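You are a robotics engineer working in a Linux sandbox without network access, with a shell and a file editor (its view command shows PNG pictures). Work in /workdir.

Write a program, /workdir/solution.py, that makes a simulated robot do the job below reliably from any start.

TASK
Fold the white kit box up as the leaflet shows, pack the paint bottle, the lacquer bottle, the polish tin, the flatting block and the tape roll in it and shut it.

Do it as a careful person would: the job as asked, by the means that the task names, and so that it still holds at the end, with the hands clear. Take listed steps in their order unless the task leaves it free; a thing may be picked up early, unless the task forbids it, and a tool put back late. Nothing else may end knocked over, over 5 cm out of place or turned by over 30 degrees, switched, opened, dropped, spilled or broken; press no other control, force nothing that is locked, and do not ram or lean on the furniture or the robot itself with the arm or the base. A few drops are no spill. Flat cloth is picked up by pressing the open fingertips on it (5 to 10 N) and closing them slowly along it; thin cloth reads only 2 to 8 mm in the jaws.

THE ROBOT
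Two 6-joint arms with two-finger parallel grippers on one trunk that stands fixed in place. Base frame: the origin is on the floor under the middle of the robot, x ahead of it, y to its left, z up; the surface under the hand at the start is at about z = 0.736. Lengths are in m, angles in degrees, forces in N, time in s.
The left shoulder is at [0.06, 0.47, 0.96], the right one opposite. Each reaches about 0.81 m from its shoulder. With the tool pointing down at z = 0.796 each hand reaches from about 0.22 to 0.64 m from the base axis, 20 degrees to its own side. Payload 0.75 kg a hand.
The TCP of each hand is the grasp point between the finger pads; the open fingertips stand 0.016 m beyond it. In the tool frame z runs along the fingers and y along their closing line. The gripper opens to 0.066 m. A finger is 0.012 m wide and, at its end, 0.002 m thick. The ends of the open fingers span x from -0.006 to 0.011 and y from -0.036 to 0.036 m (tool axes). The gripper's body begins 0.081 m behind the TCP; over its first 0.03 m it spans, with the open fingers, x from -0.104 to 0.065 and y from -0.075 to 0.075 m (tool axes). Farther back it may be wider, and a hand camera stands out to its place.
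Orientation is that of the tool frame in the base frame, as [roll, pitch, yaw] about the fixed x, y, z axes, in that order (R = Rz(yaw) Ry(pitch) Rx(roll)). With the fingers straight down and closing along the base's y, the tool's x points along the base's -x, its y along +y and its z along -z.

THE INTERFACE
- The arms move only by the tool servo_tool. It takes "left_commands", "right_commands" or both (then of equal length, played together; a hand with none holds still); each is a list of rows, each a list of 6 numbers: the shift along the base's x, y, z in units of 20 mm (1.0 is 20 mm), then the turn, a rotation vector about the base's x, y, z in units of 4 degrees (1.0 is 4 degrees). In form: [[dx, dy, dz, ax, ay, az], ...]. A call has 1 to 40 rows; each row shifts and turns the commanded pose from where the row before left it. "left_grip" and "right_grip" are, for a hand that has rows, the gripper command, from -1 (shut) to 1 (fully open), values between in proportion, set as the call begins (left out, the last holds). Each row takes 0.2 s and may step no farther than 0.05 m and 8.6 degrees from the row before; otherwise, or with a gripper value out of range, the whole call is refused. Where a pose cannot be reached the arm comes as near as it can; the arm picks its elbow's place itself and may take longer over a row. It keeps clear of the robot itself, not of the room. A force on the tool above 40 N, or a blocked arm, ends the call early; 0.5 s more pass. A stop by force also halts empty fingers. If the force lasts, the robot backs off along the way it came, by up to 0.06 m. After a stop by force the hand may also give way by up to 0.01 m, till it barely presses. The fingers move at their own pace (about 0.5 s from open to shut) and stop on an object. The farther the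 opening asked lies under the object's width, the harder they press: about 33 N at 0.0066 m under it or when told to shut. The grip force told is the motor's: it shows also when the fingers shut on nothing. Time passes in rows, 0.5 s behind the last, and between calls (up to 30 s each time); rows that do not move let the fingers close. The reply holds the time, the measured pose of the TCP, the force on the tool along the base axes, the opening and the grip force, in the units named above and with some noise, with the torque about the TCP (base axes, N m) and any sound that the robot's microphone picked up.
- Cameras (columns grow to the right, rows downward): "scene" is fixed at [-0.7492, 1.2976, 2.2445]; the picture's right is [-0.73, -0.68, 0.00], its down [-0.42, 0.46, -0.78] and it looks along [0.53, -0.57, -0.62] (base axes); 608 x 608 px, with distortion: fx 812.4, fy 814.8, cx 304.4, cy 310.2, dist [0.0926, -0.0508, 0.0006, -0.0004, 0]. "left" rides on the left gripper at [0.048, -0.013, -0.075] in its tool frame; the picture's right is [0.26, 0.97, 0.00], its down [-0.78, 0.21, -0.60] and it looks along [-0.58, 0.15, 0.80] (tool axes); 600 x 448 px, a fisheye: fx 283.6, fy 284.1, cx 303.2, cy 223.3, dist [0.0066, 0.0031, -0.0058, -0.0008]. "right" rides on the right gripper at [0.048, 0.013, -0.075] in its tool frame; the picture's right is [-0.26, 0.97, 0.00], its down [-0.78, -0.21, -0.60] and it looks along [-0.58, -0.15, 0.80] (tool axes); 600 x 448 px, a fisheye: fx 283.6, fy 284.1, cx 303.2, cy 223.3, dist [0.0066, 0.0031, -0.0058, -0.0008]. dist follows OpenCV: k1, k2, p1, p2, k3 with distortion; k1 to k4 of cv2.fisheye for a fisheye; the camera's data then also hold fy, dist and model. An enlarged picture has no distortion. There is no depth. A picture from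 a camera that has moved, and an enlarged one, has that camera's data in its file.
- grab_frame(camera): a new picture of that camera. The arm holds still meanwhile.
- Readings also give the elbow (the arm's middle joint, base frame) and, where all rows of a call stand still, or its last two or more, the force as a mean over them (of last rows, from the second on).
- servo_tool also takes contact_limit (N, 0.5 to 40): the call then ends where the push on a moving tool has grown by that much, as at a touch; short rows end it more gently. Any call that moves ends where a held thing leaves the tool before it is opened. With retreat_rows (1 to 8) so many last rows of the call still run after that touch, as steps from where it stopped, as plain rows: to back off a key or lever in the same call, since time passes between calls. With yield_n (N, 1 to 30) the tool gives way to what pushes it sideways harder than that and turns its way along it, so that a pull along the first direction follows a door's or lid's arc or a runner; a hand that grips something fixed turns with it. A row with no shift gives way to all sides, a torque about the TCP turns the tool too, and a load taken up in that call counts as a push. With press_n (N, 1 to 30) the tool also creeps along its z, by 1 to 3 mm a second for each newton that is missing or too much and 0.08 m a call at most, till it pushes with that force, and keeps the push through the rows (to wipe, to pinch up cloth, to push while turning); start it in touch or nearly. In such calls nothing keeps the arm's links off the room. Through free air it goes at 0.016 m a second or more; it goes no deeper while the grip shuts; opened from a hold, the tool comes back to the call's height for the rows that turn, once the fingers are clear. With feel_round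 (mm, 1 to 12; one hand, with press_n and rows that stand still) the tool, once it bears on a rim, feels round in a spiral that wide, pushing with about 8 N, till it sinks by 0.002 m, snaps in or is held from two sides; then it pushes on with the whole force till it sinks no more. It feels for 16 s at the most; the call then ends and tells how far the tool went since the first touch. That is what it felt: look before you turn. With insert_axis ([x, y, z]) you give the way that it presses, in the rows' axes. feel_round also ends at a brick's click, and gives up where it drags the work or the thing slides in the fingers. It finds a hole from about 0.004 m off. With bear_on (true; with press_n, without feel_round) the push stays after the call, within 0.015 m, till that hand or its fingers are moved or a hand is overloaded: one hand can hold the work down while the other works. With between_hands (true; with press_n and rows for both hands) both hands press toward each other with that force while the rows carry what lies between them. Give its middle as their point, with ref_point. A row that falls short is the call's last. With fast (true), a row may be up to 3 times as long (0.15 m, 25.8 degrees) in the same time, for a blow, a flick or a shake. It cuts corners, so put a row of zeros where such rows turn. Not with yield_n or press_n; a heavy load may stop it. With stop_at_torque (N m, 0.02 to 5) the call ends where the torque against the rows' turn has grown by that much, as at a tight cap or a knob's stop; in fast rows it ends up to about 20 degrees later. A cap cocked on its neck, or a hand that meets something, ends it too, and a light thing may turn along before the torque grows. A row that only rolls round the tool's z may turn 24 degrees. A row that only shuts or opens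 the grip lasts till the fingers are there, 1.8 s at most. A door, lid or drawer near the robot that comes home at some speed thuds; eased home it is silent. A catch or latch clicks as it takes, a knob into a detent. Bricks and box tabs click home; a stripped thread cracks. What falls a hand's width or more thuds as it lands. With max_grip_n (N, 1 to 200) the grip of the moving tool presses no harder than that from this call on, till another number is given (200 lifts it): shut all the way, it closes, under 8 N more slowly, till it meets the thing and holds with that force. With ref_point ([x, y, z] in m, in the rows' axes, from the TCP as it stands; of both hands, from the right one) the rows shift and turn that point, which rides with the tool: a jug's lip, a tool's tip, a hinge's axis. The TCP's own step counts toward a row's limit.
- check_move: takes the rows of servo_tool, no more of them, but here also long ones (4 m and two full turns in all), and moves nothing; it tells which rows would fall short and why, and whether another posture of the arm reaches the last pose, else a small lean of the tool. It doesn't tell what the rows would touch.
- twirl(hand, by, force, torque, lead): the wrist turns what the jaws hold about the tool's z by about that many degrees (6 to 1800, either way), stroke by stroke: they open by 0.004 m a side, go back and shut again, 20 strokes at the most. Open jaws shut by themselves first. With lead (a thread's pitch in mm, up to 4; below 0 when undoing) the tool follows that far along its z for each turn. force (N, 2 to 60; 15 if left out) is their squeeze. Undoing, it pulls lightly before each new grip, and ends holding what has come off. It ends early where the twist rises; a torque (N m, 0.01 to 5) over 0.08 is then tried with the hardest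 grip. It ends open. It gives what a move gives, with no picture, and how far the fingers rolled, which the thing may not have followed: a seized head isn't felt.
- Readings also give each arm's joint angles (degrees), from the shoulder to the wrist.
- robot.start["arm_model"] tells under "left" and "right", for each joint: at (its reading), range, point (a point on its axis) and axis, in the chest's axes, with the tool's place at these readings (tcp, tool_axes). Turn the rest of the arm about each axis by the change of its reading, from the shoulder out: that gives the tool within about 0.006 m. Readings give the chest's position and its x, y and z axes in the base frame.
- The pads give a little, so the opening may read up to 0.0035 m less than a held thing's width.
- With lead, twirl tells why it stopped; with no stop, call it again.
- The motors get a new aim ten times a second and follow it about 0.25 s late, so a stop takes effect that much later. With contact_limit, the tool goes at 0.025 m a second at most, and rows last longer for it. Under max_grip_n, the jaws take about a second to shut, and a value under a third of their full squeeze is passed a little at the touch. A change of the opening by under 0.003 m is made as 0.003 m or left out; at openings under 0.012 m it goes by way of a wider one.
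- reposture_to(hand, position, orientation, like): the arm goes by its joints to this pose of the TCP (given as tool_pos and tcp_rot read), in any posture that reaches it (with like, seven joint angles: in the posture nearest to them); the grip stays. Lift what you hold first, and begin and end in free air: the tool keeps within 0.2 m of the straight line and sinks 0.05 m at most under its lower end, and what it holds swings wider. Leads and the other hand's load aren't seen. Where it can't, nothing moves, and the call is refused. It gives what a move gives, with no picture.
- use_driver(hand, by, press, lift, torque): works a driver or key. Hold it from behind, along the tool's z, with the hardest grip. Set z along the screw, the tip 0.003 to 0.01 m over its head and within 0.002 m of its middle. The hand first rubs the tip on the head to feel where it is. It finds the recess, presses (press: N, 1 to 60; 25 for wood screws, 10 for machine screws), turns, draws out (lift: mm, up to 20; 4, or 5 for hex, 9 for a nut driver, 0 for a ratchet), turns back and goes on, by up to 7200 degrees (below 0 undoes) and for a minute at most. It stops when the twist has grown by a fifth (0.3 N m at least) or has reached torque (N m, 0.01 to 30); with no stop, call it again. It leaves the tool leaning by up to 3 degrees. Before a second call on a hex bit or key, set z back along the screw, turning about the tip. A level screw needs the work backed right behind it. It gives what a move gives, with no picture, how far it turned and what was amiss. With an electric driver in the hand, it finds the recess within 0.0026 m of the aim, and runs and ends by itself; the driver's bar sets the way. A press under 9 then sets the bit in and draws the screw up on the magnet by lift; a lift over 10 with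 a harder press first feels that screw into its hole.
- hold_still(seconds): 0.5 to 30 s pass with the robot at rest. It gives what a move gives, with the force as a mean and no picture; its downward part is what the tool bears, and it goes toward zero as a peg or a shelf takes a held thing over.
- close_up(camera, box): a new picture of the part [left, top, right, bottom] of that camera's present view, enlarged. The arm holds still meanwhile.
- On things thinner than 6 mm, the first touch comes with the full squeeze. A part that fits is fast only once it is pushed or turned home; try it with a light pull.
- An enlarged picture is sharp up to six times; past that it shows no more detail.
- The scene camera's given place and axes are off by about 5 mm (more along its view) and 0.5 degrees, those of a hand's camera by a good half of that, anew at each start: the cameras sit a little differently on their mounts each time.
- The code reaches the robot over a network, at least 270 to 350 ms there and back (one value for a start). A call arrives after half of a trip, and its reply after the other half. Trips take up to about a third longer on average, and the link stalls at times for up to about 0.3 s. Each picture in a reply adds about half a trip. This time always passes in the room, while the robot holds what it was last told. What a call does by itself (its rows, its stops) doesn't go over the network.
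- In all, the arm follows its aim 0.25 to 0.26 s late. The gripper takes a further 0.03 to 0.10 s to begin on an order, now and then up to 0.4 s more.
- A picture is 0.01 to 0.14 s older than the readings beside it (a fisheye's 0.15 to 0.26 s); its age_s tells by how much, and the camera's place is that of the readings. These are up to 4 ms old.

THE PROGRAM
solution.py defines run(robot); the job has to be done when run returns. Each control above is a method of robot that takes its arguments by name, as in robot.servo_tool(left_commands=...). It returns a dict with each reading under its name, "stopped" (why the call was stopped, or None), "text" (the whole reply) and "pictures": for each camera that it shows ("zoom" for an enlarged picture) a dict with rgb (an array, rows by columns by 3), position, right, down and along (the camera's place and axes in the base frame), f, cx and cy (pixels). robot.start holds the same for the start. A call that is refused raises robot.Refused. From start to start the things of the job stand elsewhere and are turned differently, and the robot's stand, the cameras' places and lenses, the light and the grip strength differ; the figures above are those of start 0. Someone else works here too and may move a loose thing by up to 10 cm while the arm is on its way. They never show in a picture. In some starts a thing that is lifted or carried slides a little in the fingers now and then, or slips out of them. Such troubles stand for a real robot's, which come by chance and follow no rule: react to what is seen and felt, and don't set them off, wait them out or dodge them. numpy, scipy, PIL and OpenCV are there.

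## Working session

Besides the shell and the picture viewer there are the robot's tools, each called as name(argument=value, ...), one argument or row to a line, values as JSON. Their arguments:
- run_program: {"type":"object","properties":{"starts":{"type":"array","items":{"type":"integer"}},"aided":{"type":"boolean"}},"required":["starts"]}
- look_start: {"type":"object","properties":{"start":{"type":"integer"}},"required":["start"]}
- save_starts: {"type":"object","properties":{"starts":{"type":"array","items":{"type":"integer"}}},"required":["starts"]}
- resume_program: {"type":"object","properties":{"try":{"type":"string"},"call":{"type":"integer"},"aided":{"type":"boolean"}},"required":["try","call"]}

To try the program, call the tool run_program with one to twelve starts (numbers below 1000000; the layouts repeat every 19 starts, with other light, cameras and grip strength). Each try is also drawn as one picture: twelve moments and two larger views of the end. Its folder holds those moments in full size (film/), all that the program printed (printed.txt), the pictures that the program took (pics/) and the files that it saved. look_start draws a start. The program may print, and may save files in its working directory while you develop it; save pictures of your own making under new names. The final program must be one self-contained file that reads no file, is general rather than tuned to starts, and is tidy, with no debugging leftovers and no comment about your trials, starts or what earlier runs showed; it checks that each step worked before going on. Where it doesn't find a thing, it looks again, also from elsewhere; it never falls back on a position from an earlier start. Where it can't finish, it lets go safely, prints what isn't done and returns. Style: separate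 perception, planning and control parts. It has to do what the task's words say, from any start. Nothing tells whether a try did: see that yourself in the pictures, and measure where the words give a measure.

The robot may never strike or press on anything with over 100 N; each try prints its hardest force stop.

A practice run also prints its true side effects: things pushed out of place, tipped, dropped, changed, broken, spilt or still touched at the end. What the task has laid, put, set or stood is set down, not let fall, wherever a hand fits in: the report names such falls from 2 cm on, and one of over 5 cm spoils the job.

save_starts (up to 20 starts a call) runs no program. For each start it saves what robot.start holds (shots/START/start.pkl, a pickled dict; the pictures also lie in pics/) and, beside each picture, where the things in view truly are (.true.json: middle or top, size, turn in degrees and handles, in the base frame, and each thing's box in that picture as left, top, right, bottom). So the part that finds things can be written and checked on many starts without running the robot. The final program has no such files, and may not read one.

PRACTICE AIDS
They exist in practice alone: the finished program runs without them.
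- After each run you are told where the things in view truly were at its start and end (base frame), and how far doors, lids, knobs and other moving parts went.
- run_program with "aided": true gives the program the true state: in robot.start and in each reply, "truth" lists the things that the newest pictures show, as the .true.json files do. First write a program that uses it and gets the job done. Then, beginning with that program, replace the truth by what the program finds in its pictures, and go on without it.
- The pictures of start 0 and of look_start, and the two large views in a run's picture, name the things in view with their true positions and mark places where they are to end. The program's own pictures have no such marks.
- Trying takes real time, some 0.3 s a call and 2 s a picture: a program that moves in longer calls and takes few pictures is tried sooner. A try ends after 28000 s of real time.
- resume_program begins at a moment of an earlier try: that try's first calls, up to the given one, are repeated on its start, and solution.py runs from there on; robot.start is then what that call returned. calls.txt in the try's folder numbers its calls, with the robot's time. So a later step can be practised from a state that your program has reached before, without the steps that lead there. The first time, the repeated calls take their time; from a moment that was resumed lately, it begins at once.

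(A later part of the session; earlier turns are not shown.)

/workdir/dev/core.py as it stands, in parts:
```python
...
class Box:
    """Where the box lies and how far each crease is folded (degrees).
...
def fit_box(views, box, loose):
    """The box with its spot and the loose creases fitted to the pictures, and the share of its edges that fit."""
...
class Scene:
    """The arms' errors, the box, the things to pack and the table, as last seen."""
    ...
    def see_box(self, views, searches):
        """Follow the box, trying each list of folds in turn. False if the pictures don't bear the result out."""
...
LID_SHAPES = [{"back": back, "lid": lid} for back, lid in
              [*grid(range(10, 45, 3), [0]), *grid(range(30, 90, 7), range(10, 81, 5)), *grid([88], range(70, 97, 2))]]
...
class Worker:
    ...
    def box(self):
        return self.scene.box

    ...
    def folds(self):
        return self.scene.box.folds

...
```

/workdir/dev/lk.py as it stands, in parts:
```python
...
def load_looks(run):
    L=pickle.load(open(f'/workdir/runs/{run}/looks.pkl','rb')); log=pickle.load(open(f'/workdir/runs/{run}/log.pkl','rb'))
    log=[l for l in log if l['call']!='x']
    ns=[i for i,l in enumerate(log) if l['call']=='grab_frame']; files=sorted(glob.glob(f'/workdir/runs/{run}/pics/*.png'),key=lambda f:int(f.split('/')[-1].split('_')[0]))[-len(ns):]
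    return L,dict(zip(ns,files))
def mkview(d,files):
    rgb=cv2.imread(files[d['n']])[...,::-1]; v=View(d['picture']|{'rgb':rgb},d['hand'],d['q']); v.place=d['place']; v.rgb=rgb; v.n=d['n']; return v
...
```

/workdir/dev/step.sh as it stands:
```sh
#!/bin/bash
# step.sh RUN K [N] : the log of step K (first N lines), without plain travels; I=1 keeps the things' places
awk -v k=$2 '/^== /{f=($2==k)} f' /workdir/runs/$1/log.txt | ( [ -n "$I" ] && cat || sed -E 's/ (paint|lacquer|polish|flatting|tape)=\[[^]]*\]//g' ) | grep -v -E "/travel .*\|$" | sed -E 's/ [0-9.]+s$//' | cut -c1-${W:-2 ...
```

```bash
cd /workdir && cat src/b1_box.py src/b2_see.py src/b4_scene.py
```

```text
# ============================================================== box model
# Box frame: x across the base, y from the front wall toward the lid, z up from the card's middle plane.
# A panel is given as it lies in the flat blank; "+" and "-" name the panels at positive and negative x.

CARD = 3.0


def mirrored(half):
    return half + [(-x, y) for x, y in reversed(half)]


def make_panels():
    """name: (parent, a point on the crease, the crease's axis, outline)."""
    panels = {
        "base": (None, None, None, mirrored([(96.5, -86.5), (96.5, 86.5)])),
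        "front": ("base", (0, -86.5), -X, mirrored([(98, -137.7), (98, -86.5)])),
        "rim": ("front", (0, -137.7), -X, mirrored([(93.7, -144.5), (94, -137.7)])),
        "inner": ("rim", (0, -144.5), -X, mirrored([(36, -194.5), (37.5, -197.5), (69.5, -197.5), (71, -194.5),
                                                    (90.5, -194.5), (93.7, -144.5)])),
        "back": ("base", (0, 86.5), X, mirrored([(96.5, 86.5), (96.5, 137.4)])),
        "lid": ("back", (0, 137.4), X, mirrored([(92, 137.4), (92, 300.4)])),
        "flap": ("lid", (0, 300.4), X, mirrored([(86.7, 300.4), (75.5, 342)])),
    }
    for s, sign in ((1, "+"), (-1, "-")):
        outlines = {
            "side": ("base", (96.5, 0), -s * Y, [(96.5, -83.5), (147.3, -83.5), (147.3, 83.5), (96.5, 83.5)]),
            "front ear": ("side" + sign, (0, -83), -X,
                          [(99.8, -144.3), (135.5, -144.3), (145.3, -124.5), (145.3, -83), (99.8, -83)]),
            "back ear": ("side" + sign, (0, 83), X,
                         [(99.8, 83), (145.5, 83), (145.5, 121), (135.5, 140.3), (99.8, 140.3)]),
            "wing": ("lid", (92, 0), -s * Y, [(92, 143.3), (100, 144), (108, 149), (117, 159), (126, 173),
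                                              (134.5, 190), (134.5, 277), (92, 293)]),
        }
        for name, (parent, point, axis, outline) in outlines.items():
            panels[name + sign] = (parent, (s * point[0], point[1]), axis, [(s * x, y) for x, y in outline][::s])
    return {n: (parent, None if p is None else np.r_[p, 0.0], axis, np.array(outline, float))
            for n, (parent, p, axis, outline) in panels.items()}


PANELS = make_panels()
SLOTS = [np.array([(36, -83.3), (36, -79), (71, -79), (71, -83.3)]) - (shift, 0) for shift in (0, 107)]
PATTERN_CORNER, PATTERN_CELL = np.array([-150.0, -200.0]), 0.25


def make_pattern():
    """A raster of the blank that holds each panel's number, and -1 off the card."""
    pattern = np.full((2200, 1200), -1, np.int8)
    for number, outline in list(enumerate(p[3] for p in PANELS.values())) + [(-1, slot) for slot in SLOTS]:
        cv2.fillPoly(pattern, [np.round((outline - PATTERN_CORNER) / PATTERN_CELL).astype(np.int32)], number)
    return pattern


PATTERN = make_pattern()


def panel_at(points):
    cells = np.clip((points[..., :2] - PATTERN_CORNER) / PATTERN_CELL + 0.5, 0, (1199, 2199)).astype(int)
    return PATTERN[cells[..., 1], cells[..., 0]]


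def make_edges(spacing=4.0):
    """Points along all edges: panel number, point, outward normal, and face (1 or -1 at a cut, 0 at a crease)."""
    edges = []
    for number, outline in list(enumerate(p[3] for p in PANELS.values())) + [(0, slot) for slot in SLOTS]:
        for a, b in zip(outline, np.roll(outline, -1, axis=0)):
            count = int(np.linalg.norm(b - a) / spacing)
            normal = np.cross(unit(np.r_[b - a, 0]), Z)
            for share in (np.arange(count) + 0.5) / count if count > 1 else []:
                point = np.r_[a + (b - a) * share, 0]
                neighbour = panel_at(point + normal * 0.8)
                faces = (1, -1) if neighbour < 0 else (0,) if neighbour < number else ()
                edges += [(number, point + Z * face * CARD / 2, normal, face) for face in faces]
    return [np.array(column) for column in zip(*edges)]


EDGE_PANEL, EDGE_POINT, EDGE_NORMAL, EDGE_FACE = make_edges()


class Box:
    """Where the box lies and how far each crease is folded (degrees).

    With side -1 the lid lies to the right and the frame is mirrored, so x still points away from the robot.
    """

    def __init__(self, spot, height, side, folds=None):
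        self.spot, self.height, self.side = np.array(spot, float), height, side  # spot: x, y, yaw
        self.folds = dict.fromkeys(PANELS, 0.0) | (folds or {})
        self.tucked = self.folds["back"] + self.folds["lid"] > 168
        self.place = pose((spot[0], spot[1], height), turn(Z, spot[2]) * (1, side, 1))

    def changed(self, by=(0, 0, 0), folds=None):
        return Box(self.spot + by, self.height, self.side, self.folds | (folds or {}))

    @cached_property
    def poses(self):
        """For each panel, the transform from the flat blank to the base frame."""
        poses = {}
        for name, (parent, point, axis, _) in PANELS.items():
            fold = 92 if name == "flap" and self.tucked else self.folds[name]
            poses[name] = self.place if parent is None else poses[parent] @ about(point, axis, fold)
        return np.array(list(poses.values()))

    def carry(self, panels, points):
        return np.einsum("nij,nj->ni", self.poses[panels, :3, :3], points) + self.poses[panels, :3, 3]

    def depth(self, eye, points):
        """How far from the eye the line of sight through each point first meets card."""
        eyes = np.einsum("kji,kj->ki", self.poses[:, :3, :3], eye - self.poses[:, :3, 3])[:, None]
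        rays = unit(points - eye) @ self.poses[:, :3, :3]
        lengths = -eyes[..., 2] / (rays[..., 2] + 1e-12)
        met = panel_at(eyes + rays * lengths[..., None]) == np.arange(len(PANELS))[:, None]
        return np.where(met & (lengths > 0), lengths, np.inf).min(axis=0)

    def edges(self, eye, band=1.5):
        """The edge points that show as a step from white to dark, with this wide a band on either side.

        Returns their panels, their places and the directions toward the dark side.
        """
        points = self.carry(EDGE_PANEL, EDGE_POINT)
        normals = self.carry(EDGE_PANEL, EDGE_POINT + EDGE_NORMAL) - points
        ups, rays = self.poses[EDGE_PANEL, :3, 2], unit(points - eye)
        faces = ups * EDGE_FACE[:, None]
        cut_width = -dot(normals, rays) * CARD * (EDGE_FACE != 0)
        darkward = unit(np.cross(np.cross(ups, normals), rays))
        darkward *= np.sign(dot(darkward, np.where(cut_width[:, None] > 0, -faces, normals)))[:, None]
        points = points + darkward * (EDGE_FACE == 0)[:, None] * CARD / 2
        dark = cut_width > band * 0.8
        wrapped = np.array([name.startswith("front ear") for name in PANELS]) & (self.folds["rim"] > 70)
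        kept = np.flatnonzero((dark | (dot(faces, rays) <= 0)) & ~wrapped[EDGE_PANEL])
        points, step = points[kept], darkward[kept] * (band + 1)
        shown = ((self.depth(eye, points) > np.linalg.norm(points - eye, axis=1) - 4)
                 & np.isfinite(self.depth(eye, points - step)) & (dark[kept] | np.isinf(self.depth(eye, points + step))))
        return EDGE_PANEL[kept[shown]], points[shown], darkward[kept[shown]]


# ============================================================== perception: pictures

def disc(radius):
    return cv2.getStructuringElement(cv2.MORPH_ELLIPSE, (2 * radius + 1,) * 2)


class View:
    """A picture of a hand's fisheye camera, with the arm's joint readings and the camera's place."""

    def __init__(self, picture, hand, q):
        self.hand, self.q = hand, q
        u, _, vt = np.linalg.svd(np.stack([picture[k] for k in ("right", "down", "along")], axis=1))
        self.place = pose(np.array(picture["position"]) * 1000, u @ vt)
        self.mount = inverse(forward(hand, q)) @ self.place
        self.focal = np.array([picture["f"], picture["fy"]])
        self.middle = np.array([picture["cx"], picture["cy"]])
        self.dist = picture["dist"]
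        rgb = cv2.GaussianBlur(np.asarray(picture["rgb"], np.float32), (0, 0), 0.6)
        least = rgb.min(axis=2)
        self.light = rgb / np.median(rgb[least >= np.percentile(least, 97)], axis=0)  # 1 where it is white
        self.shade = self.light.min(axis=2)
        robot = cv2.morphologyEx(np.uint8(self.light.max(axis=2) < 0.3), cv2.MORPH_OPEN, disc(3))
        robot[[0, -1]], robot[:, [0, -1]] = 1, 1
        self.clear = np.float32(1 - cv2.dilate(robot, disc(6)))

    @property
    def eye(self):
        return self.place[:3, 3]

    def project(self, points, place=None):
        p = apply(inverse(self.place if place is None else place), points)
        r = np.hypot(p[..., 0], p[..., 1]) + 1e-9
        angle, k = np.arctan2(r, p[..., 2]), self.dist
        a2 = np.minimum(angle * angle, 1.7)
        scale = angle / r * (1 + a2 * (k[0] + a2 * (k[1] + a2 * (k[2] + a2 * k[3]))))
        return p[..., :2] * scale[..., None] * self.focal + self.middle


def sample(image, pixels):
    return cv2.remap(image, np.asarray(pixels, np.float32), None, cv2.INTER_LINEAR)


# ============================================================== perception: the box

def edge_evidence(view, bright, dark):
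    """For each row of point pairs, how strongly the picture shows steps from white to dark between them."""
    bright, dark = view.project(bright), view.project(dark)
    white = sample(view.shade, bright)
    step = np.clip((white - sample(view.shade, dark)) / (0.1 + 0.3 * white), 0, 1) * (white > 0.42)
    return ((step - 0.3) * sample(view.clear, bright) * sample(view.clear, dark)).sum(axis=1)


def search_spot(views, box, reach, swing, band):
    """The box, moved by up to reach and turned by up to swing, where its outline fits the pictures best."""
    shifts, yaws = grid(around(reach, band), around(reach, band), [0]), around(swing, band / 3)
    scores = np.zeros((len(yaws), len(shifts)))
    for view in views:
        _, points, darkward = box.edges(view.eye, band)
        every = len(points) // 100 + 1
        for k, yaw in enumerate(yaws if len(points) else []):
            turned = about(box.place[:3, 3], Z, yaw)
            scores[k] += every * edge_evidence(view, *(apply(turned, (points + darkward * d)[::every]) + shifts[:, None]
                                                       for d in (-band, band)))
    k, i = np.unravel_index(scores.argmax(), scores.shape)
    return box.changed((*shifts[i, :2], yaws[k]))


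def search_folds(views, box, choices):
    """The box with that choice of folds which fits the pictures best."""
    def score(candidate):
        edges = [(view, *candidate.edges(view.eye)) for view in views]
        return sum(edge_evidence(view, [points - darkward * 1.5], [points + darkward * 1.5])[0]
                   for view, _, points, darkward in edges if len(points))
    return max((box.changed(folds=folds) for folds in choices), key=score)


class Matches:
    """The steps from white to dark that a picture shows within some pixels of the box's edges."""

    def __init__(self, view, box, reach, place):
        panels, points, darkward = box.edges(place[:3, 3], max(1.5, reach / 4))
        pixels = view.project(points, place)
        along = view.project(points + np.cross(darkward, unit(points - place[:3, 3])), place) - pixels
        normals = unit(along[:, ::-1] * (1, -1))
        normals *= np.sign(dot(normals, view.project(points + darkward, place) - pixels))[:, None]
        offsets = around(reach + 1, 0.5)
        lines = pixels[:, None] + normals[:, None] * offsets[:, None]
        shade, clear = sample(view.shade, lines), sample(view.clear, lines)[:, 2:-2] > 0.99
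        steps = (shade[:, :-4] - shade[:, 4:]) * clear * (shade[:, :-4] > 0.42)
        best = (steps * np.exp(-0.3 * (offsets[2:-2] / reach) ** 2))[:, 1:-1].argmax(axis=1) + 1
        before, peak, after = (steps[np.arange(len(best)), best + k] for k in (-1, 0, 1))
        offset = offsets[best + 2] + np.clip((after - before) / np.maximum(2 * peak - before - after, 1e-5), -2, 2) / 4
        found = peak > 0.1
        over_table = unit(points - place[:3, 3])[:, 2] < -0.4
        self.view, self.expected = view, (clear[:, clear.shape[1] // 2] & (over_table | found)).sum()
        self.panels, self.normals = panels[found], normals[found]
        self.pixels = (pixels + normals * offset[:, None])[found]
        poses = box.poses[self.panels]
        self.points = np.einsum("nji,nj->ni", poses[:, :3, :3], points[found] - poses[:, :3, 3])

    def misses(self, box, place=None):
        return dot(self.view.project(box.carry(self.panels, self.points), place) - self.pixels, self.normals)


def fit_camera(view, box):
    """Where the camera must be for the box to look as it does, that place's covariance, and how well it fits."""
    values = np.zeros(6)
    for reach in (24, 16, 10, 6, 4, 3):
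        matches = Matches(view, box, reach, view.place @ nudge(values))
        fit = least_squares(lambda v: np.r_[matches.misses(box, view.place @ nudge(v)), v * reach / 100], values,
                            loss="cauchy", f_scale=reach / 6, max_nfev=12)
        values = fit.x
    hits = (np.abs(fit.fun[:-6]) < 1.2).sum()
    spread = np.linalg.inv(fit.jac.T @ fit.jac + np.eye(6) * 1e-4)
    return view.place @ nudge(values), spread, hits / max(matches.expected, 80)


def fit_box(views, box, loose):
    """The box with its spot and the loose creases fitted to the pictures, and the share of its edges that fit."""
    def changed(values):
        return box.changed(values[:3], {name: box.folds[name] + v for name, v in zip(loose, values[3:])})

    def misses(values):
        candidate = changed(values)
        return np.concatenate([m.misses(candidate) for m in matches])

    values, doubt = np.zeros(3 + len(loose)), np.array([5, 5, 2] + [6] * len(loose))
    for reach in (8, 5, 3):
        matches = [Matches(view, changed(values), reach, view.place) for view in views]
        scale = reach / 3
        values = least_squares(lambda v: np.r_[np.arcsinh(misses(v) / scale), v / doubt], values, max_nfev=8).x
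    return changed(values), (np.abs(misses(values)) < 2).sum() / max(sum(m.expected for m in matches), 50)


# ============================================================== perception: the arms' errors

ARM_DOUBT = np.array([3.0] * 6 + [3, 3, 6, 0.35, 0.35, 0.35] + [3, 3, 1.5, 0.2, 0.2, 0.1])
SIGHTING_NOISE = np.diag([0.4] * 3 + [0.1] * 3) ** 2


class Calibration:
    """Each arm's joint offsets, camera mount and footing, fitted to pictures of the flat blank."""

    def __init__(self):
        self.errors = {hand: np.zeros(18) for hand in HANDS}
        self.blanks = []  # one for each spot at which the blank has lain
        self.sightings = []

    def tip(self, hand, q):
        errors = self.errors[hand]
        footing = pose(SHOULDER[hand]) @ nudge(errors[12:]) @ pose(-SHOULDER[hand])
        return footing @ forward(hand, q + np.radians(errors[:6]))

    def camera(self, view):
        return self.tip(view.hand, view.q) @ view.mount @ nudge(self.errors[view.hand][6:12])

    def count(self, hand):
        return sum(view.hand == hand for view, *_ in self.sightings)

    def add(self, view, blank, camera, spread):
        """Take in that the camera has this place if the newest blank lies as given."""
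        weight = np.linalg.inv(np.linalg.cholesky(spread + SIGHTING_NOISE))
        self.sightings.append((view, len(self.blanks) - 1, inverse(blank.place) @ camera, weight))
        self.refit()

    def unpack(self, values):
        self.errors = dict(zip(HANDS, values[:36].reshape(2, 18)))
        self.blanks = [Box(spot, values[36], self.blanks[0].side) for spot in values[37:].reshape(-1, 3)]

    def misses(self, values):
        self.unpack(values)
        parts = [self.errors[hand] / ARM_DOUBT for hand in HANDS]
        for view, number, camera, weight in self.sightings:
            shift, spin = gap(np.eye(4), inverse(self.blanks[number].place @ camera) @ self.camera(view))
            miss = weight @ np.r_[shift, np.degrees(spin)]
            parts.append(miss / (1 + miss @ miss / 36) ** 0.25)
        return np.concatenate(parts)

    def refit(self):
        values = np.concatenate([*self.errors.values(), [self.blanks[0].height], *(b.spot for b in self.blanks)])
        self.unpack(least_squares(self.misses, values, method="lm", ftol=1e-3).x)


# ============================================================== perception: what is known so far

class Scene:
    """The arms' errors, the box, the things to pack and the table, as last seen."""

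    def __init__(self):
        self.calibration = Calibration()
        self.box = None
        self.items = {}
        self.table = None

    def see_blank(self, view):
        """Find the flat blank in this picture and refine the calibration by it."""
        calibration = self.calibration
        view.place = calibration.camera(view)
        for blank in self.blank_guesses(view):
            camera, spread, fit = fit_camera(view, blank)
            if fit > 0.7:
                moved = calibration.count(view.hand) > 3 and np.linalg.norm((blank.spot - self.box.spot)[:2]) > 20
                if self.box is None or moved:
                    calibration.blanks.append(blank)
                calibration.add(view, blank, camera, spread)
                self.box = calibration.blanks[-1]
                return

    def blank_guesses(self, view):
        if self.box is not None:
            yield search_spot([view], self.box, 50, 8, 7)
        for blank in [self.box] if self.box else [Box((440, 0, 0), ROUGH_TABLE_HEIGHT, side) for side in (1, -1)]:
            yield search_spot([view], search_spot([view], blank, 260, 64, 16), 20, 6, 6)

    def see_box(self, views, searches):
        """Follow the box, trying each list of folds in turn. False if the pictures don't bear the result out."""
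        loose = sorted({name for choices in searches for name in choices[0]}
                       | {name for name in ("side+", "side-") if self.box.folds[name] > 45})
        best, best_fit = None, 0.0
        for reach, swing, band in ((10, 3, 2.5), (40, 10, 6), (130, 30, 10)):
            box = search_spot(views, self.box, reach, swing, band)
            box = fit_box(views, search_spot(views, box, band, band / 2, 2), loose)[0]
            for choices in searches:
                box = search_folds(views, box, choices)
            box, fit = fit_box(views, box, loose)
            if fit > best_fit:
                best, best_fit = box, fit
            if fit > 0.7:
                break
        if best_fit > 0.55:
            self.box = best
        return best_fit > 0.55

    def see_item(self, name, views, reach=None):
        """Find a thing within reach of where it was, or anywhere in the pictures."""
        found = []
        for view in views:
            middle = view.eye if reach is None else self.items[name].point
            found.append(find_item(view, KINDS[name], self.ground_under(middle), reach or 400, self.box))
        item = max(found, key=lambda i: i.score)
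        if item.score < (0.5 if reach is None else 0.33):
            return False
        self.items[name] = item._replace(point=self.ground_under(item.point))
        return True

    def ground_under(self, point):
        """The point of the table, or of card that lies on it, under this one."""
        low = np.r_[point[:2], self.box.height + 4]
        return low - Z * (4 - CARD / 2 if self.box.depth(low, low[None] - Z)[0] < 6 else 4 + CARD / 2)
```

```bash
cd /workdir && grep -n "def tray_stop" src/c1_fold.py && sed -n '/^def flap_grip/,$p' src/c1_fold.py && grep -n "LID_SHAPES\|SHUT\b\|HIGH_LOOKOUT\|def lookout\|def angles" src/*.py
```

```text
273:def tray_stop(y, z):
def flap_grip(back, lid, flap, pull=0.0):
    axes = turn(X, back + lid + flap - 90) @ aim((0.05, 0, -1), -X)
    return at(on_lid("flap", 322, 0, back, lid, flap), axes, push=pull * turn(X, back + lid) @ Y)


def pull_up_ways(flap):
    up = [flap_grip(back, lid, min(flap, most), pull)
          for back, lid, most, pull in ((8, 3, 90, 0), (25, 8, 60, 4), (50, 12, 40, 6), (65, 12, 25, 6))]
    return up, [flap_grip(45, 2, min(flap, 45)), flap_grip(30, 0, flap), flap_grip(16, 0, flap)]


HIGH_LOOKOUT = at((0, 330, 200), aim((0.05, -0.5, -1), -X))
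SHUT = {"back": 88, "lid": 90}
LID_SHAPES = [{"back": back, "lid": lid} for back, lid in
              [*grid(range(10, 45, 3), [0]), *grid(range(30, 90, 7), range(10, 81, 5)), *grid([88], range(70, 97, 2))]]


def tray_stop(y, z):
    """Both open fingertips against the front wall, so that the tray can't slide."""
    return at((0, y, z), aim((0.1, 1.2, -1), -Y), (-5, 0, 0))


def behind_lid(back, lid, lean, along, width, off=3.0):
    """One fingertip on the lid's outside, so far along it from its crease."""
    return at(on_lid("lid", 137.4 + along, -off, back, lid), aim((0.05, -lean, -1), -X), (0, -width / 2, 0))


def lid_ways(back, lid):
    """Stops that push the lid upright, and those that fold it over with a finger on either side of its crease."""
    if lid < 25:
        pushes = (back, 0, 1.3, 148), (36, 0, 1.5, 135), (55, 15, 1.2, 120), (60, 30, 1.2, 70), (62, 30, 1.2, 40)
    else:  # a lid that is creased already is pushed at its root, or its wings would meet the ears
        pushes = (back, 0, 1.5, 8), (65, 0, 1.5, 6), (80, 0, 1.5, 3)
    way = [behind_lid(max(back, b), max(lid, l), lean, along, PUSH_WIDTH) for b, l, lean, along in pushes]
    first = behind_lid(back, lid, *pushes[0][2:], PUSH_WIDTH, 16)
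    straddle = [behind_lid(b, l, lean, along, STRADDLE_WIDTH)
                for b, l, lean, along in ((80, 35, 1.2, 35), (90, 45, 1.2, 37), (90, 62, 1, 37)) if l >= min(lid, 45)]
    return [first.placed(pose(Y * 60)), first] + way[1:], straddle


def tuck(lid, tilt, along=144.0, off=0.0):
    """The upper fingertip on the lid, the lower one holding the flap in so that it clears the front wall."""
    axes = turn(X, tilt + lid - 90) @ aim((0.05, 0, -1), -X)
    return at(on_lid("lid", 137.4 + along, -1.5 - off, 90.3, lid), axes, (0, TUCK_WIDTH / 2, 0))


def flap_in_way(flap):
    """Stops that land the lower fingertip on the flap and push along the lid, which bends the flap in."""
    along, off = 151 + 24 * cos(flap), 28 - 24 * sin(flap)
    return [tuck(lid, 66, along, off) for lid in (44, 56, 66)] + [tuck(66, 66, 153, 4), tuck(66, 66, 142, 3)]


LID_DOWN_WAY = [tuck(68, 66, 141), tuck(73, 66, 141), tuck(78, 62, 141), tuck(81, 40), tuck(85, 20)]


def on_top(height, force=0.0):
    return at((0, -45, height), aim((0.1, 0.3, -1), -Y), push=-Z * force)


def angles(name, low, high, step=2.5):
    return [{name: a} for a in np.arange(low, high + 0.1, step)]


src/c1_fold.py:78:def lookout(role, x=0.0):
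src/c1_fold.py:267:HIGH_LOOKOUT = at((0, 330, 200), aim((0.05, -0.5, -1), -X))
src/c1_fold.py:268:SHUT = {"back": 88, "lid": 90}
src/c1_fold.py:269:LID_SHAPES = [{"back": back, "lid": lid} for back, lid in
src/c1_fold.py:315:def angles(name, low, high, step=2.5):
src/e_job.py:420:        self.expect(SHUT)
src/e_job.py:423:        self.inspect(lookouts, LID_SHAPES)
src/e_job.py:428:        if self.lid_angle(front | {BACK: HIGH_LOOKOUT}) < 168:
```

```bash
cd /workdir && cat dev/lk.py dev/evl.py dev/footer.py && ls runs | tail -30 && dev/step.sh 087_start34 21 | cut -c1-220 | head -40
```

```text
"""lk.py RUN N[,N..] : overlay of matched (green) / missed (red) edges for the looks with these picture numbers -> /tmp/m.png"""
import sys,glob,pickle
sys.path.insert(0,'/workdir/dev')
from core import *
def load_looks(run):
    L=pickle.load(open(f'/workdir/runs/{run}/looks.pkl','rb')); log=pickle.load(open(f'/workdir/runs/{run}/log.pkl','rb'))
    log=[l for l in log if l['call']!='x']
    ns=[i for i,l in enumerate(log) if l['call']=='grab_frame']; files=sorted(glob.glob(f'/workdir/runs/{run}/pics/*.png'),key=lambda f:int(f.split('/')[-1].split('_')[0]))[-len(ns):]
    return L,dict(zip(ns,files))
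def mkview(d,files):
    rgb=cv2.imread(files[d['n']])[...,::-1]; v=View(d['picture']|{'rgb':rgb},d['hand'],d['q']); v.place=d['place']; v.rgb=rgb; v.n=d['n']; return v
def overlay(v,box,s=1.15):
    im=cv2.resize(np.ascontiguousarray(v.rgb[...,::-1]),None,fx=s,fy=s)
    _,p,_=box.edges(v.eye)
    for x in v.project(p): cv2.circle(im,tuple(int(a*s+.5*s) for a in x),1,(0,0,255),-1)
    m=Matches(v,box,3,v.place)
    for x,e in zip(v.project(box.carry(m.panels,m.points)),m.misses(box)): cv2.circle(im,tuple(int(a*s+.5*s) for a in x),1,(0,255,0) if abs(e)<2 else (0,200,255),-1)
    return im
if __name__=='__main__':
    L,files=load_looks(sys.argv[1]); out=[]
    for l in L:
        for d in l['views']:
            if d['n'] in map(int,sys.argv[2].split(',')) and l['kind']=='box': out.append(overlay(mkview(d,files),Box(*l['after'])))
    if len(out)>1: out+=[out[0]*0]*(len(out)%2)
    cv2.imwrite('/tmp/m.png',np.vstack([np.hstack(out[i:i+2]) for i in range(0,len(out),2)]))
"""evl.py RUNS.. : replay all box looks of these runs with the present core; prints the outliers and totals"""
import sys; sys.path.insert(0,'/workdir/dev')
from lk import *
import core
from multiprocessing import Pool
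np.set_printoptions(precision=1,suppress=True)
def do(run):
    L,files=load_looks(run); out=[]
    for l in L:
        if l['kind']!='box' or not l['truth']: continue
        sc=Scene(); sc.box=Box(*l['before']); fits=[]
        def fit(*a): r=fit_box(*a); fits.append(r[1]); return r
        core.fit_box=fit
        ok=sc.see_box([mkview(d,files) for d in l['views']],l['searches']); t=l['truth']
        names=sorted({n for c in l['searches'] for n in c[0]}-t['stale']-{'rim','inner'})
        out.append((run,[d['n'] for d in l['views']],max(fits[1::2]),sc.box.spot-t['spot'],{n:(round(sc.box.folds[n]),round(t['folds'][n])) for n in names if n in t['folds']}))
    m=np.median([o[3] for o in out],axis=0)
    return [(r,n,f,d-m,a) for r,n,f,d,a in out]
if __name__=='__main__':
    runs=[r.split('/')[-1] for a in sys.argv[1:] for r in sorted(glob.glob(f'/workdir/runs/{a}*'))]
    R=sum(Pool(2).map(do,runs,1),[])
    for r,n,f,d,a in R:
        if f<.7 or (np.abs(d)>(2.5,2.5,1.5)).any() or any(abs(x-y)>5 for x,y in a.values()): print(r,n,'%.2f'%f,d,a)
    print(len(R),'fit',np.percentile([r[2]*100 for r in R],[0,5,25,50]),'rms*10',np.sqrt(np.mean([r[3]**2 for r in R],axis=0))*10)


# ---------------------------------------------------------------- dev only
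import pickle, sys, time, glob, traceback, copy
np.set_printoptions(precision=1, suppress=True, linewidth=200)
SHORT = {"side": "s", "front ear": "fe", "back ear": "be", "wing": "w"}
def short(n): return SHORT[n[:-1]] + n[-1] if n[-1] in "+-" else n
def true_box(truth, fresh=None):
    b = truth.get("white kit box")
    if not b: return None
    side = 1 if abs(wrap(b["yaw"])) < 90 else -1
    names = {"front": "front wall", "rim": "wall top", "inner": "inner wall", "back": "back wall", "lid": "lid", "flap": "lid flap"}
    for sign, word in zip("+-", ("right", "left")[::side]):
        names |= {"side" + sign: word + " side", "front ear" + sign: word + " front ear", "back ear" + sign: word + " back ear", "wing" + sign: word + " lid wing"}
    folds = {n: truth["white kit box " + t]["now"] for n, t in names.items() if "white kit box " + t in truth}
    stale = {n for n, t in names.items() if fresh is not None and "white kit box " + t not in fresh}
    if fresh and "white kit box lid" in fresh and "back" in stale:
        p = (np.array(truth["white kit box lid"]["pivot"]) - b["centre"]) * 1e3
        folds["back"] = float(np.degrees(np.arctan2(p[2], p[1] * cos(b["yaw"]) - p[0] * sin(b["yaw"]) - 86.5))); stale.discard("back")
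    return dict(spot=[b["centre"][0] * 1e3, b["centre"][1] * 1e3, wrap(b["yaw"], 180)], height=b["centre"][2] * 1e3, side=side, folds=folds, tilt=b["tilt"], stale=stale)
class Spy:
    def __init__(s, robot):
        s._r = robot; s.start = robot.start; s.Refused = robot.Refused; s.log = []; s.truth = {}; s.f = open("log.txt", "w"); s.n = 0; s.n0 = 0; s.t = 0; s.shown = {}
        s._note("start", {}, robot.start)
    def say(s, *a): s.f.write(" ".join(" ".join(map(str, a)).split()).replace("[ ", "[") + "\n"); s.f.flush()
    def _note(s, name, kw, r):
        s.t = r.get("time", s.t); s.last = r
        s.fresh = [t["name"] for t in r.get("truth", [])]
        for t in r.get("truth", []): s.truth[t["name"]] = t
        s.log.append(dict(call=name, kw=kw, reply={k: v for k, v in r.items() if k != "pictures"}))
        extra = [l for l in r["text"].split("\n") if not l.startswith(("left_", "right_", "left j", "right j", "chest", "time", "stops so far"))]
        if name in ("servo_tool", "hold_still") and extra: s.say("   #", s.n + s.n0, str(extra)[:130])
    def __getattr__(s, name):
        def call(**kw):
            r = getattr(s._r, name)(**kw); s.n += 1; s._note(name, kw, r); return r
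        return call
    def changes(s):
        b = true_box(s.truth, s.fresh)
        if not b: return ""
        now = {short(n): a for n, a in b["folds"].items() if n not in b["stale"]} | {"box": np.r_[b["spot"], b["tilt"]]}
        now |= {n.split()[0]: np.r_[np.array(s.truth[n]["centre"]) * 1e3, s.truth[n]["yaw"], s.truth[n]["tilt"]] for n in KINDS if n in s.truth}
        out = []
        for n, a in now.items():
            if np.abs(a - s.shown.get(n, 0)).max() > 1.5: s.shown[n] = a; out.append("%s=%s" % (n, np.round(a).astype(int)))
        return " ".join(out)
import os
if RESUME: RESUME = RESUME + "_" + os.path.basename(os.getcwd()).split("_")[1]
def dump_box(b): return b and (b.spot.copy(), b.height, b.side, dict(b.folds))
def dump_view(v): return dict(hand=v.hand, q=v.q, place=v.place, n=v.n, picture=v.picture)
def run(robot):
    d = Spy(robot); job = Job(d); m = job.mover; sc = job.scene; looks = []; states = []
    def tag(): 
        f = sys._getframe(2); out = []
        while f:
            if f.f_code.co_name in ("attempt", "run"): break
            if f.f_code.co_name not in ("go", "move", "<lambda>") and f.f_code.co_name not in out: out.append(f.f_code.co_name)
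            f = f.f_back
        return "/".join(out[:2][::-1])
    def move(ways=None, widths=None, **k):
        try: Mover.move(m, ways, widths, **k)
        finally:
            B = job.box.place if job.box else np.eye(4); o = ""
            for h in HANDS if "press_tabs" in tag() or "tuck" in tag() else sorted(set(ways or {}) | set(widths or {})):
                a = m.arms[h]; o += " %s%s e%s F%s w%.0f" % (h[0], apply(inverse(B), a.tip[:3, 3]).round().astype(int), (B[:3, :3].T @ gap(a.goal.tip, a.tip)[0]).round().astype(int), a.force.round().astype(int), a.width)
            d.say(d.n + d.n0, tag(), o, "|", d.changes())
    def view(hand):
        v = Mover.view(m, hand); v.n = d.n; v.picture = {k: x for k, x in d.last["pictures"][hand].items() if k != "rgb"}; return v
    m.move, m.view = move, view
    fits = []
    def fit(*a, f=fit_box): r = f(*a); fits.append(r[1]); return r
    globals()["fit_box"] = fit
    globals()["print"] = lambda *a, p=print: (d.say("PRINT", *a), p(*a))
    def see_box(views, searches):
        before = dump_box(sc.box); fits.clear(); t = time.process_time(); ok = Scene.see_box(sc, views, searches); b = true_box(d.truth, d.fresh)
        names = sorted({n for c in searches for n in c[0]})
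        d.say("  LOOK", [v.n for v in views], "ok" if ok else "BAD", "fit", np.round(np.array(fits[1::2]) * 100).astype(int), sc.box.spot, "d%s" % (sc.box.spot - b["spot"]) if b else "",
              *("%s=%.0f" % (short(n), sc.box.folds[n]) + ("(%.0f%s)" % (b["folds"].get(n, -99), "?" * (n in b["stale"])) if b else "") for n in names), "%.1fs" % (time.process_time() - t))
        looks.append(dict(kind="box", views=[dump_view(v) for v in views], before=before, after=dump_box(sc.box), searches=searches, truth=b, ok=ok)); return ok
    def see_item(name, views, reach=None):
        before = sc.items.get(name); ok = Scene.see_item(sc, name, views, reach); i = sc.items.get(name); t = d.truth.get(name)
        d.say("  ITEM", name, views[0].n, "ok" if ok else "BAD", *((i.point, round(i.yaw), "%.2f" % i.score) if ok else ()), *(("d", i.point[:2] - np.array(t["centre"][:2]) * 1e3, round(wrap(i.yaw - t["yaw"], KINDS[name].period or .1))) if ok and t else ()))
        looks.append(dict(kind=name, views=[dump_view(v) for v in views], before=before and tuple(before), after=i and tuple(i), box=dump_box(sc.box), reach=reach, truth=t, ok=ok)); return ok
    sc.see_box, sc.see_item = see_box, see_item
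    if LAST < 50:
        def attempt(title, step):
            try: step(); return True
            except Trouble as e: print(title, e); return False
        job.attempt = attempt
    KEEP = ("command", "lead", "planned", "doubt")
    if RESUME:
        st = [x for x in pickle.load(open("/workdir/runs/%s/states.pkl" % RESUME, "rb")) if x["k"] == FIRST][-1]
        sc.box = Box(*st["box"]); sc.items = {n: Item(*i) for n, i in st["items"].items()}; sc.calibration.errors = st["errors"]
        sc.table = Table.__new__(Table); sc.table.__dict__ = st["table"]; job.pinned = st["pinned"] and Hold(*st["pinned"]); d.n0 = st["n"]; d.truth = st["truth"] | d.truth
        for h in HANDS:
            for k in KEEP: setattr(m.arms[h], k, st[h][k])
            m.arms[h].goal = Stop(*st[h]["goal"])
        if "left_tool_pos" not in robot.start: [m.arms[h].read(st["reply"]) for h in HANDS]
    try:
        steps = job.steps()
        if "experiment" in globals(): steps[FIRST] = ("experiment", lambda: experiment(job, d))
        for k in range(FIRST, len(steps) + 1):
            if sc.table: states.append(copy.deepcopy(dict(k=k, n=d.n + d.n0, box=dump_box(sc.box), items={n: tuple(i) for n, i in sc.items.items()}, errors=sc.calibration.errors, pinned=job.pinned and tuple(job.pinned), truth=d.truth,
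                reply=[l["reply"] for l in d.log if "left_tool_pos" in l["reply"]][-1], **{h: {x: getattr(m.arms[h], x) for x in KEEP} | {"goal": tuple(m.arms[h].goal)} for h in HANDS})) | dict(table=sc.table.__dict__))
            if k > LAST or k == len(steps): break
            d.say("==", k, steps[k][0], "call", d.n + d.n0, "t=%.0f" % d.t)
            if not job.attempt(*steps[k]): print("FAILED", k, steps[k][0]); break
        if LAST > 50:
            with suppress(Trouble): job.withdraw()
        d.say("== END t=%.0f" % d.t)
    except Exception: d.say(traceback.format_exc()); print("CRASH", traceback.format_exc()[-400:])
    finally:
        for n, x in (("log", d.log), ("looks", looks), ("states", states)): pickle.dump(x, open(n + ".pkl", "wb"))
_spy_init = Spy.__init__
def _init(s, robot):
    _spy_init(s, robot)
    if RESUME and "left_tool_pos" not in robot.start:
        s.start = [x for x in pickle.load(open("/workdir/runs/%s/states.pkl" % RESUME, "rb")) if x["k"] == FIRST][-1]["reply"]; s.log.append(dict(call="x", kw={}, reply=s.start))
Spy.__init__ = _init
079_start33
079_start35
079_start36
079_start37
079_start38
079_start39
079_start42
079_start45
079_start46
079_start47
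079_start48
080_start33
081_start33
082_start33
083_start33
084_start33
085_start33
086_start46
087_start33
087_start34
087_start36
087_start37
087_start39
087_start40
087_start41
087_start42
087_start43
087_start44
087_start46
087_start49
== 21 shut the lid call 469 t=1055
LOOK [471, 472] ok fit [65 65 65] [404.1 -41.4 -1.2] d[1.1 -0.4 -0.2] back=92(22) lid=86(-2)
474 shut r[0 -46 53] e[0 -1 -1] F[3 2 5] w0 |
LOOK [477, 478] ok fit [61 61 61] [403.6 -42.3 -0.9] d[0.6 -1.3 0.1] back=92(22) lid=87(-2)
```

```bash
cd /workdir && dev/step.sh 087_start37 21 | cut -c1-200; python3 dev/lk.py 087_start34 471,472,477,478
```

```text
== 21 shut the lid call 501 t=1115
LOOK [503, 504] ok fit [76] [404.6 -40.4 0. ] d[3.6 -2.4 -1. ] back=27(21) lid=-10(-2)
506 shut/fold_lid_over r[-1 -94 32] e[-1 -2 -2] F[-8 -7 6] w60 |
508 shut/fold_lid_over l[1 116 81] e[1 2 -2] F[-7 7 5] w4 | back=69 lid=8 box=[401 -39 1 0]
509 shut/fold_lid_over l[0 97 67] e[0 2 -3] F[-9 9 5] w34 | back=88 be-=90
510 shut/fold_lid_over l[5 73 57] e[5 5 -2] F[-7 12 6] w34 | back=90 lid=51 be+=90 box=[402 -41 1 0]
511 shut/fold_lid_over r[0 -148 149] e[0 0 3] F[2 1 -7] w60 | box=[401 -44 1 0]
514 shut/tuck_flap_in l[0 76 56] e[0 2 -3] F[-10 11 6] w34 r[3 -58 99] e[3 -4 -2] F[-6 -11 5] w32 | lid=67 flap=102
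515 shut/tuck_flap_in l[0 76 56] e[0 2 -3] F[-9 8 4] w34 r[1 -71 59] e[1 1 -1] F[-6 -8 3] w32 | lid=86 flap=94
LOOK [518] ok fit [68 68 68] [404.8 -46.4 1.6] d[3.8 -2.4 0.6] back=91(90) lid=85(86)
519 inspect/travel l[2 76 84] e[0 1 -1] F[1 -1 -6] w34 | back=87 lid=89 flap=90
LOOK [521, 522] ok fit [82] [405.2 -47.7 0.9] d[4.2 -3.7 -0.1] back=88(87) lid=88(89?)
524 shut r[0 -46 52] e[0 -1 -2] F[3 1 6] w0 | lid=93 flap=87
LOOK [527, 528] ok fit [85] [404.8 -47.7 0.6] d[3.8 -3.7 -0.4] back=88(88) lid=93(93?)
```

View /tmp/m.png

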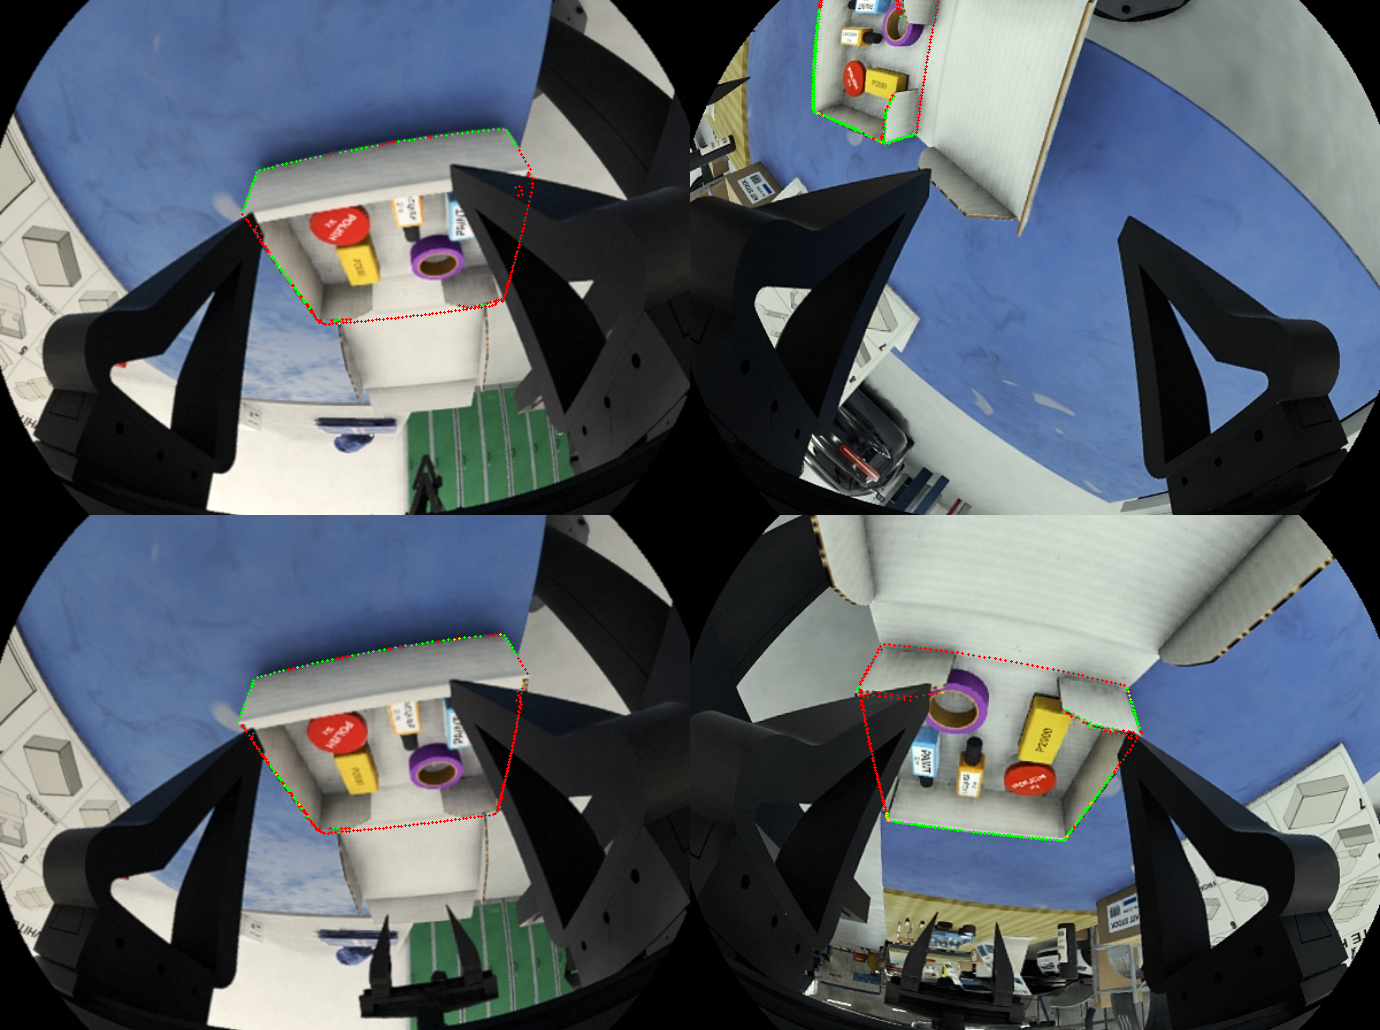

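```bash
cd /workdir && cat > dev/evlid.py <<'EOF'
"""evlid.py RUNS.. : replay the lid looks (shut step) with the present core"""
import sys; sys.path.insert(0,'/workdir/dev')
from lk import *
import core, time
from multiprocessing import Pool
np.set_printoptions(precision=1,suppress=True)
def do(run):
    try: L,files=load_looks(run)
    except Exception: return []
    out=[]
    for l in L:
        if l['kind']!='box' or not l['truth'] or not l['searches'] or 'lid' not in l['searches'][0][0]: continue
        sc=Scene(); sc.box=Box(*l['before']); fits=[]
        def fit(*a): r=fit_box(*a); fits.append(r[1]); return r
        core.fit_box=fit; t0=time.process_time()
        views=[mkview(d,files) for d in l['views']]
        ok=sc.see_box(views,(LID_SHAPES,)); t=l['truth']
        out.append((run,[d['n'] for d in l['views']],ok,fit_box(views,sc.box,[])[1],sc.box.spot-t['spot'],[(round(sc.box.folds[n]),round(t['folds'].get(n,-99)),n in t['stale']) for n in ('back','lid')],time.process_time()-t0,
                    [round(core.stained(v,sc.box),2) for v in views] if hasattr(core,'stained') else ''))
    return out
if __name__=='__main__':
    runs=[r.split('/')[-1] for a in sys.argv[1:] if a!='v' for r in sorted(glob.glob(f'/workdir/runs/{a}*'))]
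    R=sum(Pool(2).map(do,runs,1),[]); bad=0
    for r,n,ok,f,d,a,t,st in R:
        wrong=not ok or abs(a[0][0]+a[1][0]-a[0][1]-a[1][1])>5 or abs(a[0][0]-a[0][1])>8
        bad+=wrong
        if wrong or 'v' in sys.argv: print(r,n,'ok' if ok else 'BAD','%.2f'%f,d,*('%d(%d%s)'%(x,y,'?'*s) for x,y,s in a),'%.0fs'%t,st)
    print(len(R),'looks',bad,'wrong; mean time %.1f'%np.mean([r[6] for r in R]))
EOF
cat dev/core.py | head -20; time python3 dev/evlid.py 079 087
```

```text
"""Folds the white kit box up from its flat blank, packs five things in it and shuts it."""

import re
from contextlib import suppress
from functools import cached_property, partial
from typing import NamedTuple

import cv2
import numpy as np
from scipy.optimize import least_squares
from scipy.spatial import KDTree
from scipy.spatial.transform import Rotation

# ============================================================== geometry helpers
# Lengths are in millimetres; poses are 4 x 4 matrices.

X, Y, Z = np.eye(3)
HANDS = ("left", "right")


079_start45 [486] ok 0.89 [-1.8 -1.5 -0.3] 40(88) 85(42) 1s 
087_start33 [521, 522] ok 0.63 [-1.1  0.2 -0.6] 92(21) 86(-2) 4s 
087_start33 [532, 533] ok 0.63 [-1.1 -0.  -0.8] 94(21) 85(-2) 4s 
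087_start34 [471, 472] ok 0.65 [ 1.1 -0.4 -0.2] 92(22) 86(-2) 4s 
087_start34 [477, 478] ok 0.58 [ 0.6 -1.3  0.1] 92(22) 87(-2) 4s 
087_start36 [557] ok 0.80 [-3.5  6.   1.2] 86(90) 65(44) 1s 
087_start36 [564] ok 0.63 [-3.5  5.9  0.8] 65(86) 80(58) 1s 
087_start40 [505] ok 0.76 [1.3 4.1 0.2] 86(90) 70(44) 1s 
087_start41 [566, 567] ok 0.54 [-5.4 -0.8 -0.9] 92(13) 86(1) 4s 
087_start41 [576, 577] ok 0.59 [-5.4 -0.6 -0.4] 94(13) 84(1) 4s 
087_start41 [586, 587] ok 0.60 [-5.1 -0.9 -0.7] 95(13) 84(1) 4s 
087_start41 [596, 597] ok 0.57 [-4.9 -0.9 -0.9] 95(13) 83(1) 4s 
087_start42 [501] ok 0.82 [-1.7 -3.1 -0.5] 72(86) 75(61) 1s 
087_start42 [508] ok 0.76 [-1.8 -3.6 -0.6] 73(85) 76(62) 1s 
087_start42 [511, 512] BAD 0.18 [-1.8  0.4 -0.6] 73(52) 76(52) 4s 
087_start42 [511, 512, 514, 515] BAD 0.22 [-1.8  0.4 -0.6] 73(52) 76(52) 7s 
087_start42 [518, 519] BAD 0.23 [-1.8  0.4 -0.6] 73(52?) 76(52?) 4s 
087_start42 [538] ok 0.75 [-1.6 -3.5  0. ] 77(90) 72(58) 1s 
087_start42 [545] ok 0.71 [-1.8 -3.6  0.2] 77(90) 71(58) 1s 
087_start42 [552] ok 0.76 [-2.1 -3.4  0.3] 79(90) 70(58) 1s 
087_start42 [555, 556] BAD 0.22 [-2.1 -1.4  0.3] 79(52) 70(52) 4s 
087_start42 [555, 556, 558, 559] BAD 0.20 [-2.1 -1.4  0.3] 79(52) 70(52) 6s 
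087_start42 [562, 563] BAD 0.18 [-2.1 -1.4  0.3] 79(52?) 70(52?) 4s 
087_start42 [562, 563, 565, 566] ok 0.64 [-1.3 -2.8 -0.2] 61(52?) 41(52?) 7s 
087_start42 [597, 598] BAD 0.13 [-1.6 -2.3  0.7] 91(52) 76(53) 4s 
087_start42 [597, 598, 600, 601] BAD 0.11 [-1.6 -2.3  0.7] 91(52) 76(53) 7s 
087_start42 [604, 605] BAD 0.14 [-1.6 -2.3  0.7] 91(52?) 76(53?) 3s 
087_start42 [604, 605, 607, 608] ok 0.61 [-1.2 -2.7 -0.3] 62(52?) 39(53?) 7s 
087_start42 [624] ok 0.72 [-1.7 -4.  -0.1] 77(90) 73(58) 1s 
087_start42 [638] ok 0.80 [-1.5 -3.8  0.9] 78(90) 72(58) 1s 
087_start42 [641, 642] BAD 0.23 [-1.5 -1.8  0.9] 78(52) 72(53) 4s 
087_start42 [641, 642, 644, 645] BAD 0.23 [-1.5 -1.8  0.9] 78(52) 72(53) 7s 
087_start43 [503] ok 0.78 [ 7.2 -0.1 -0.1] 86(90) 65(45) 1s 
104 looks 33 wrong; mean time 1.8
real	2m1.988s
user	3m10.562s
sys	0m0.609s
```

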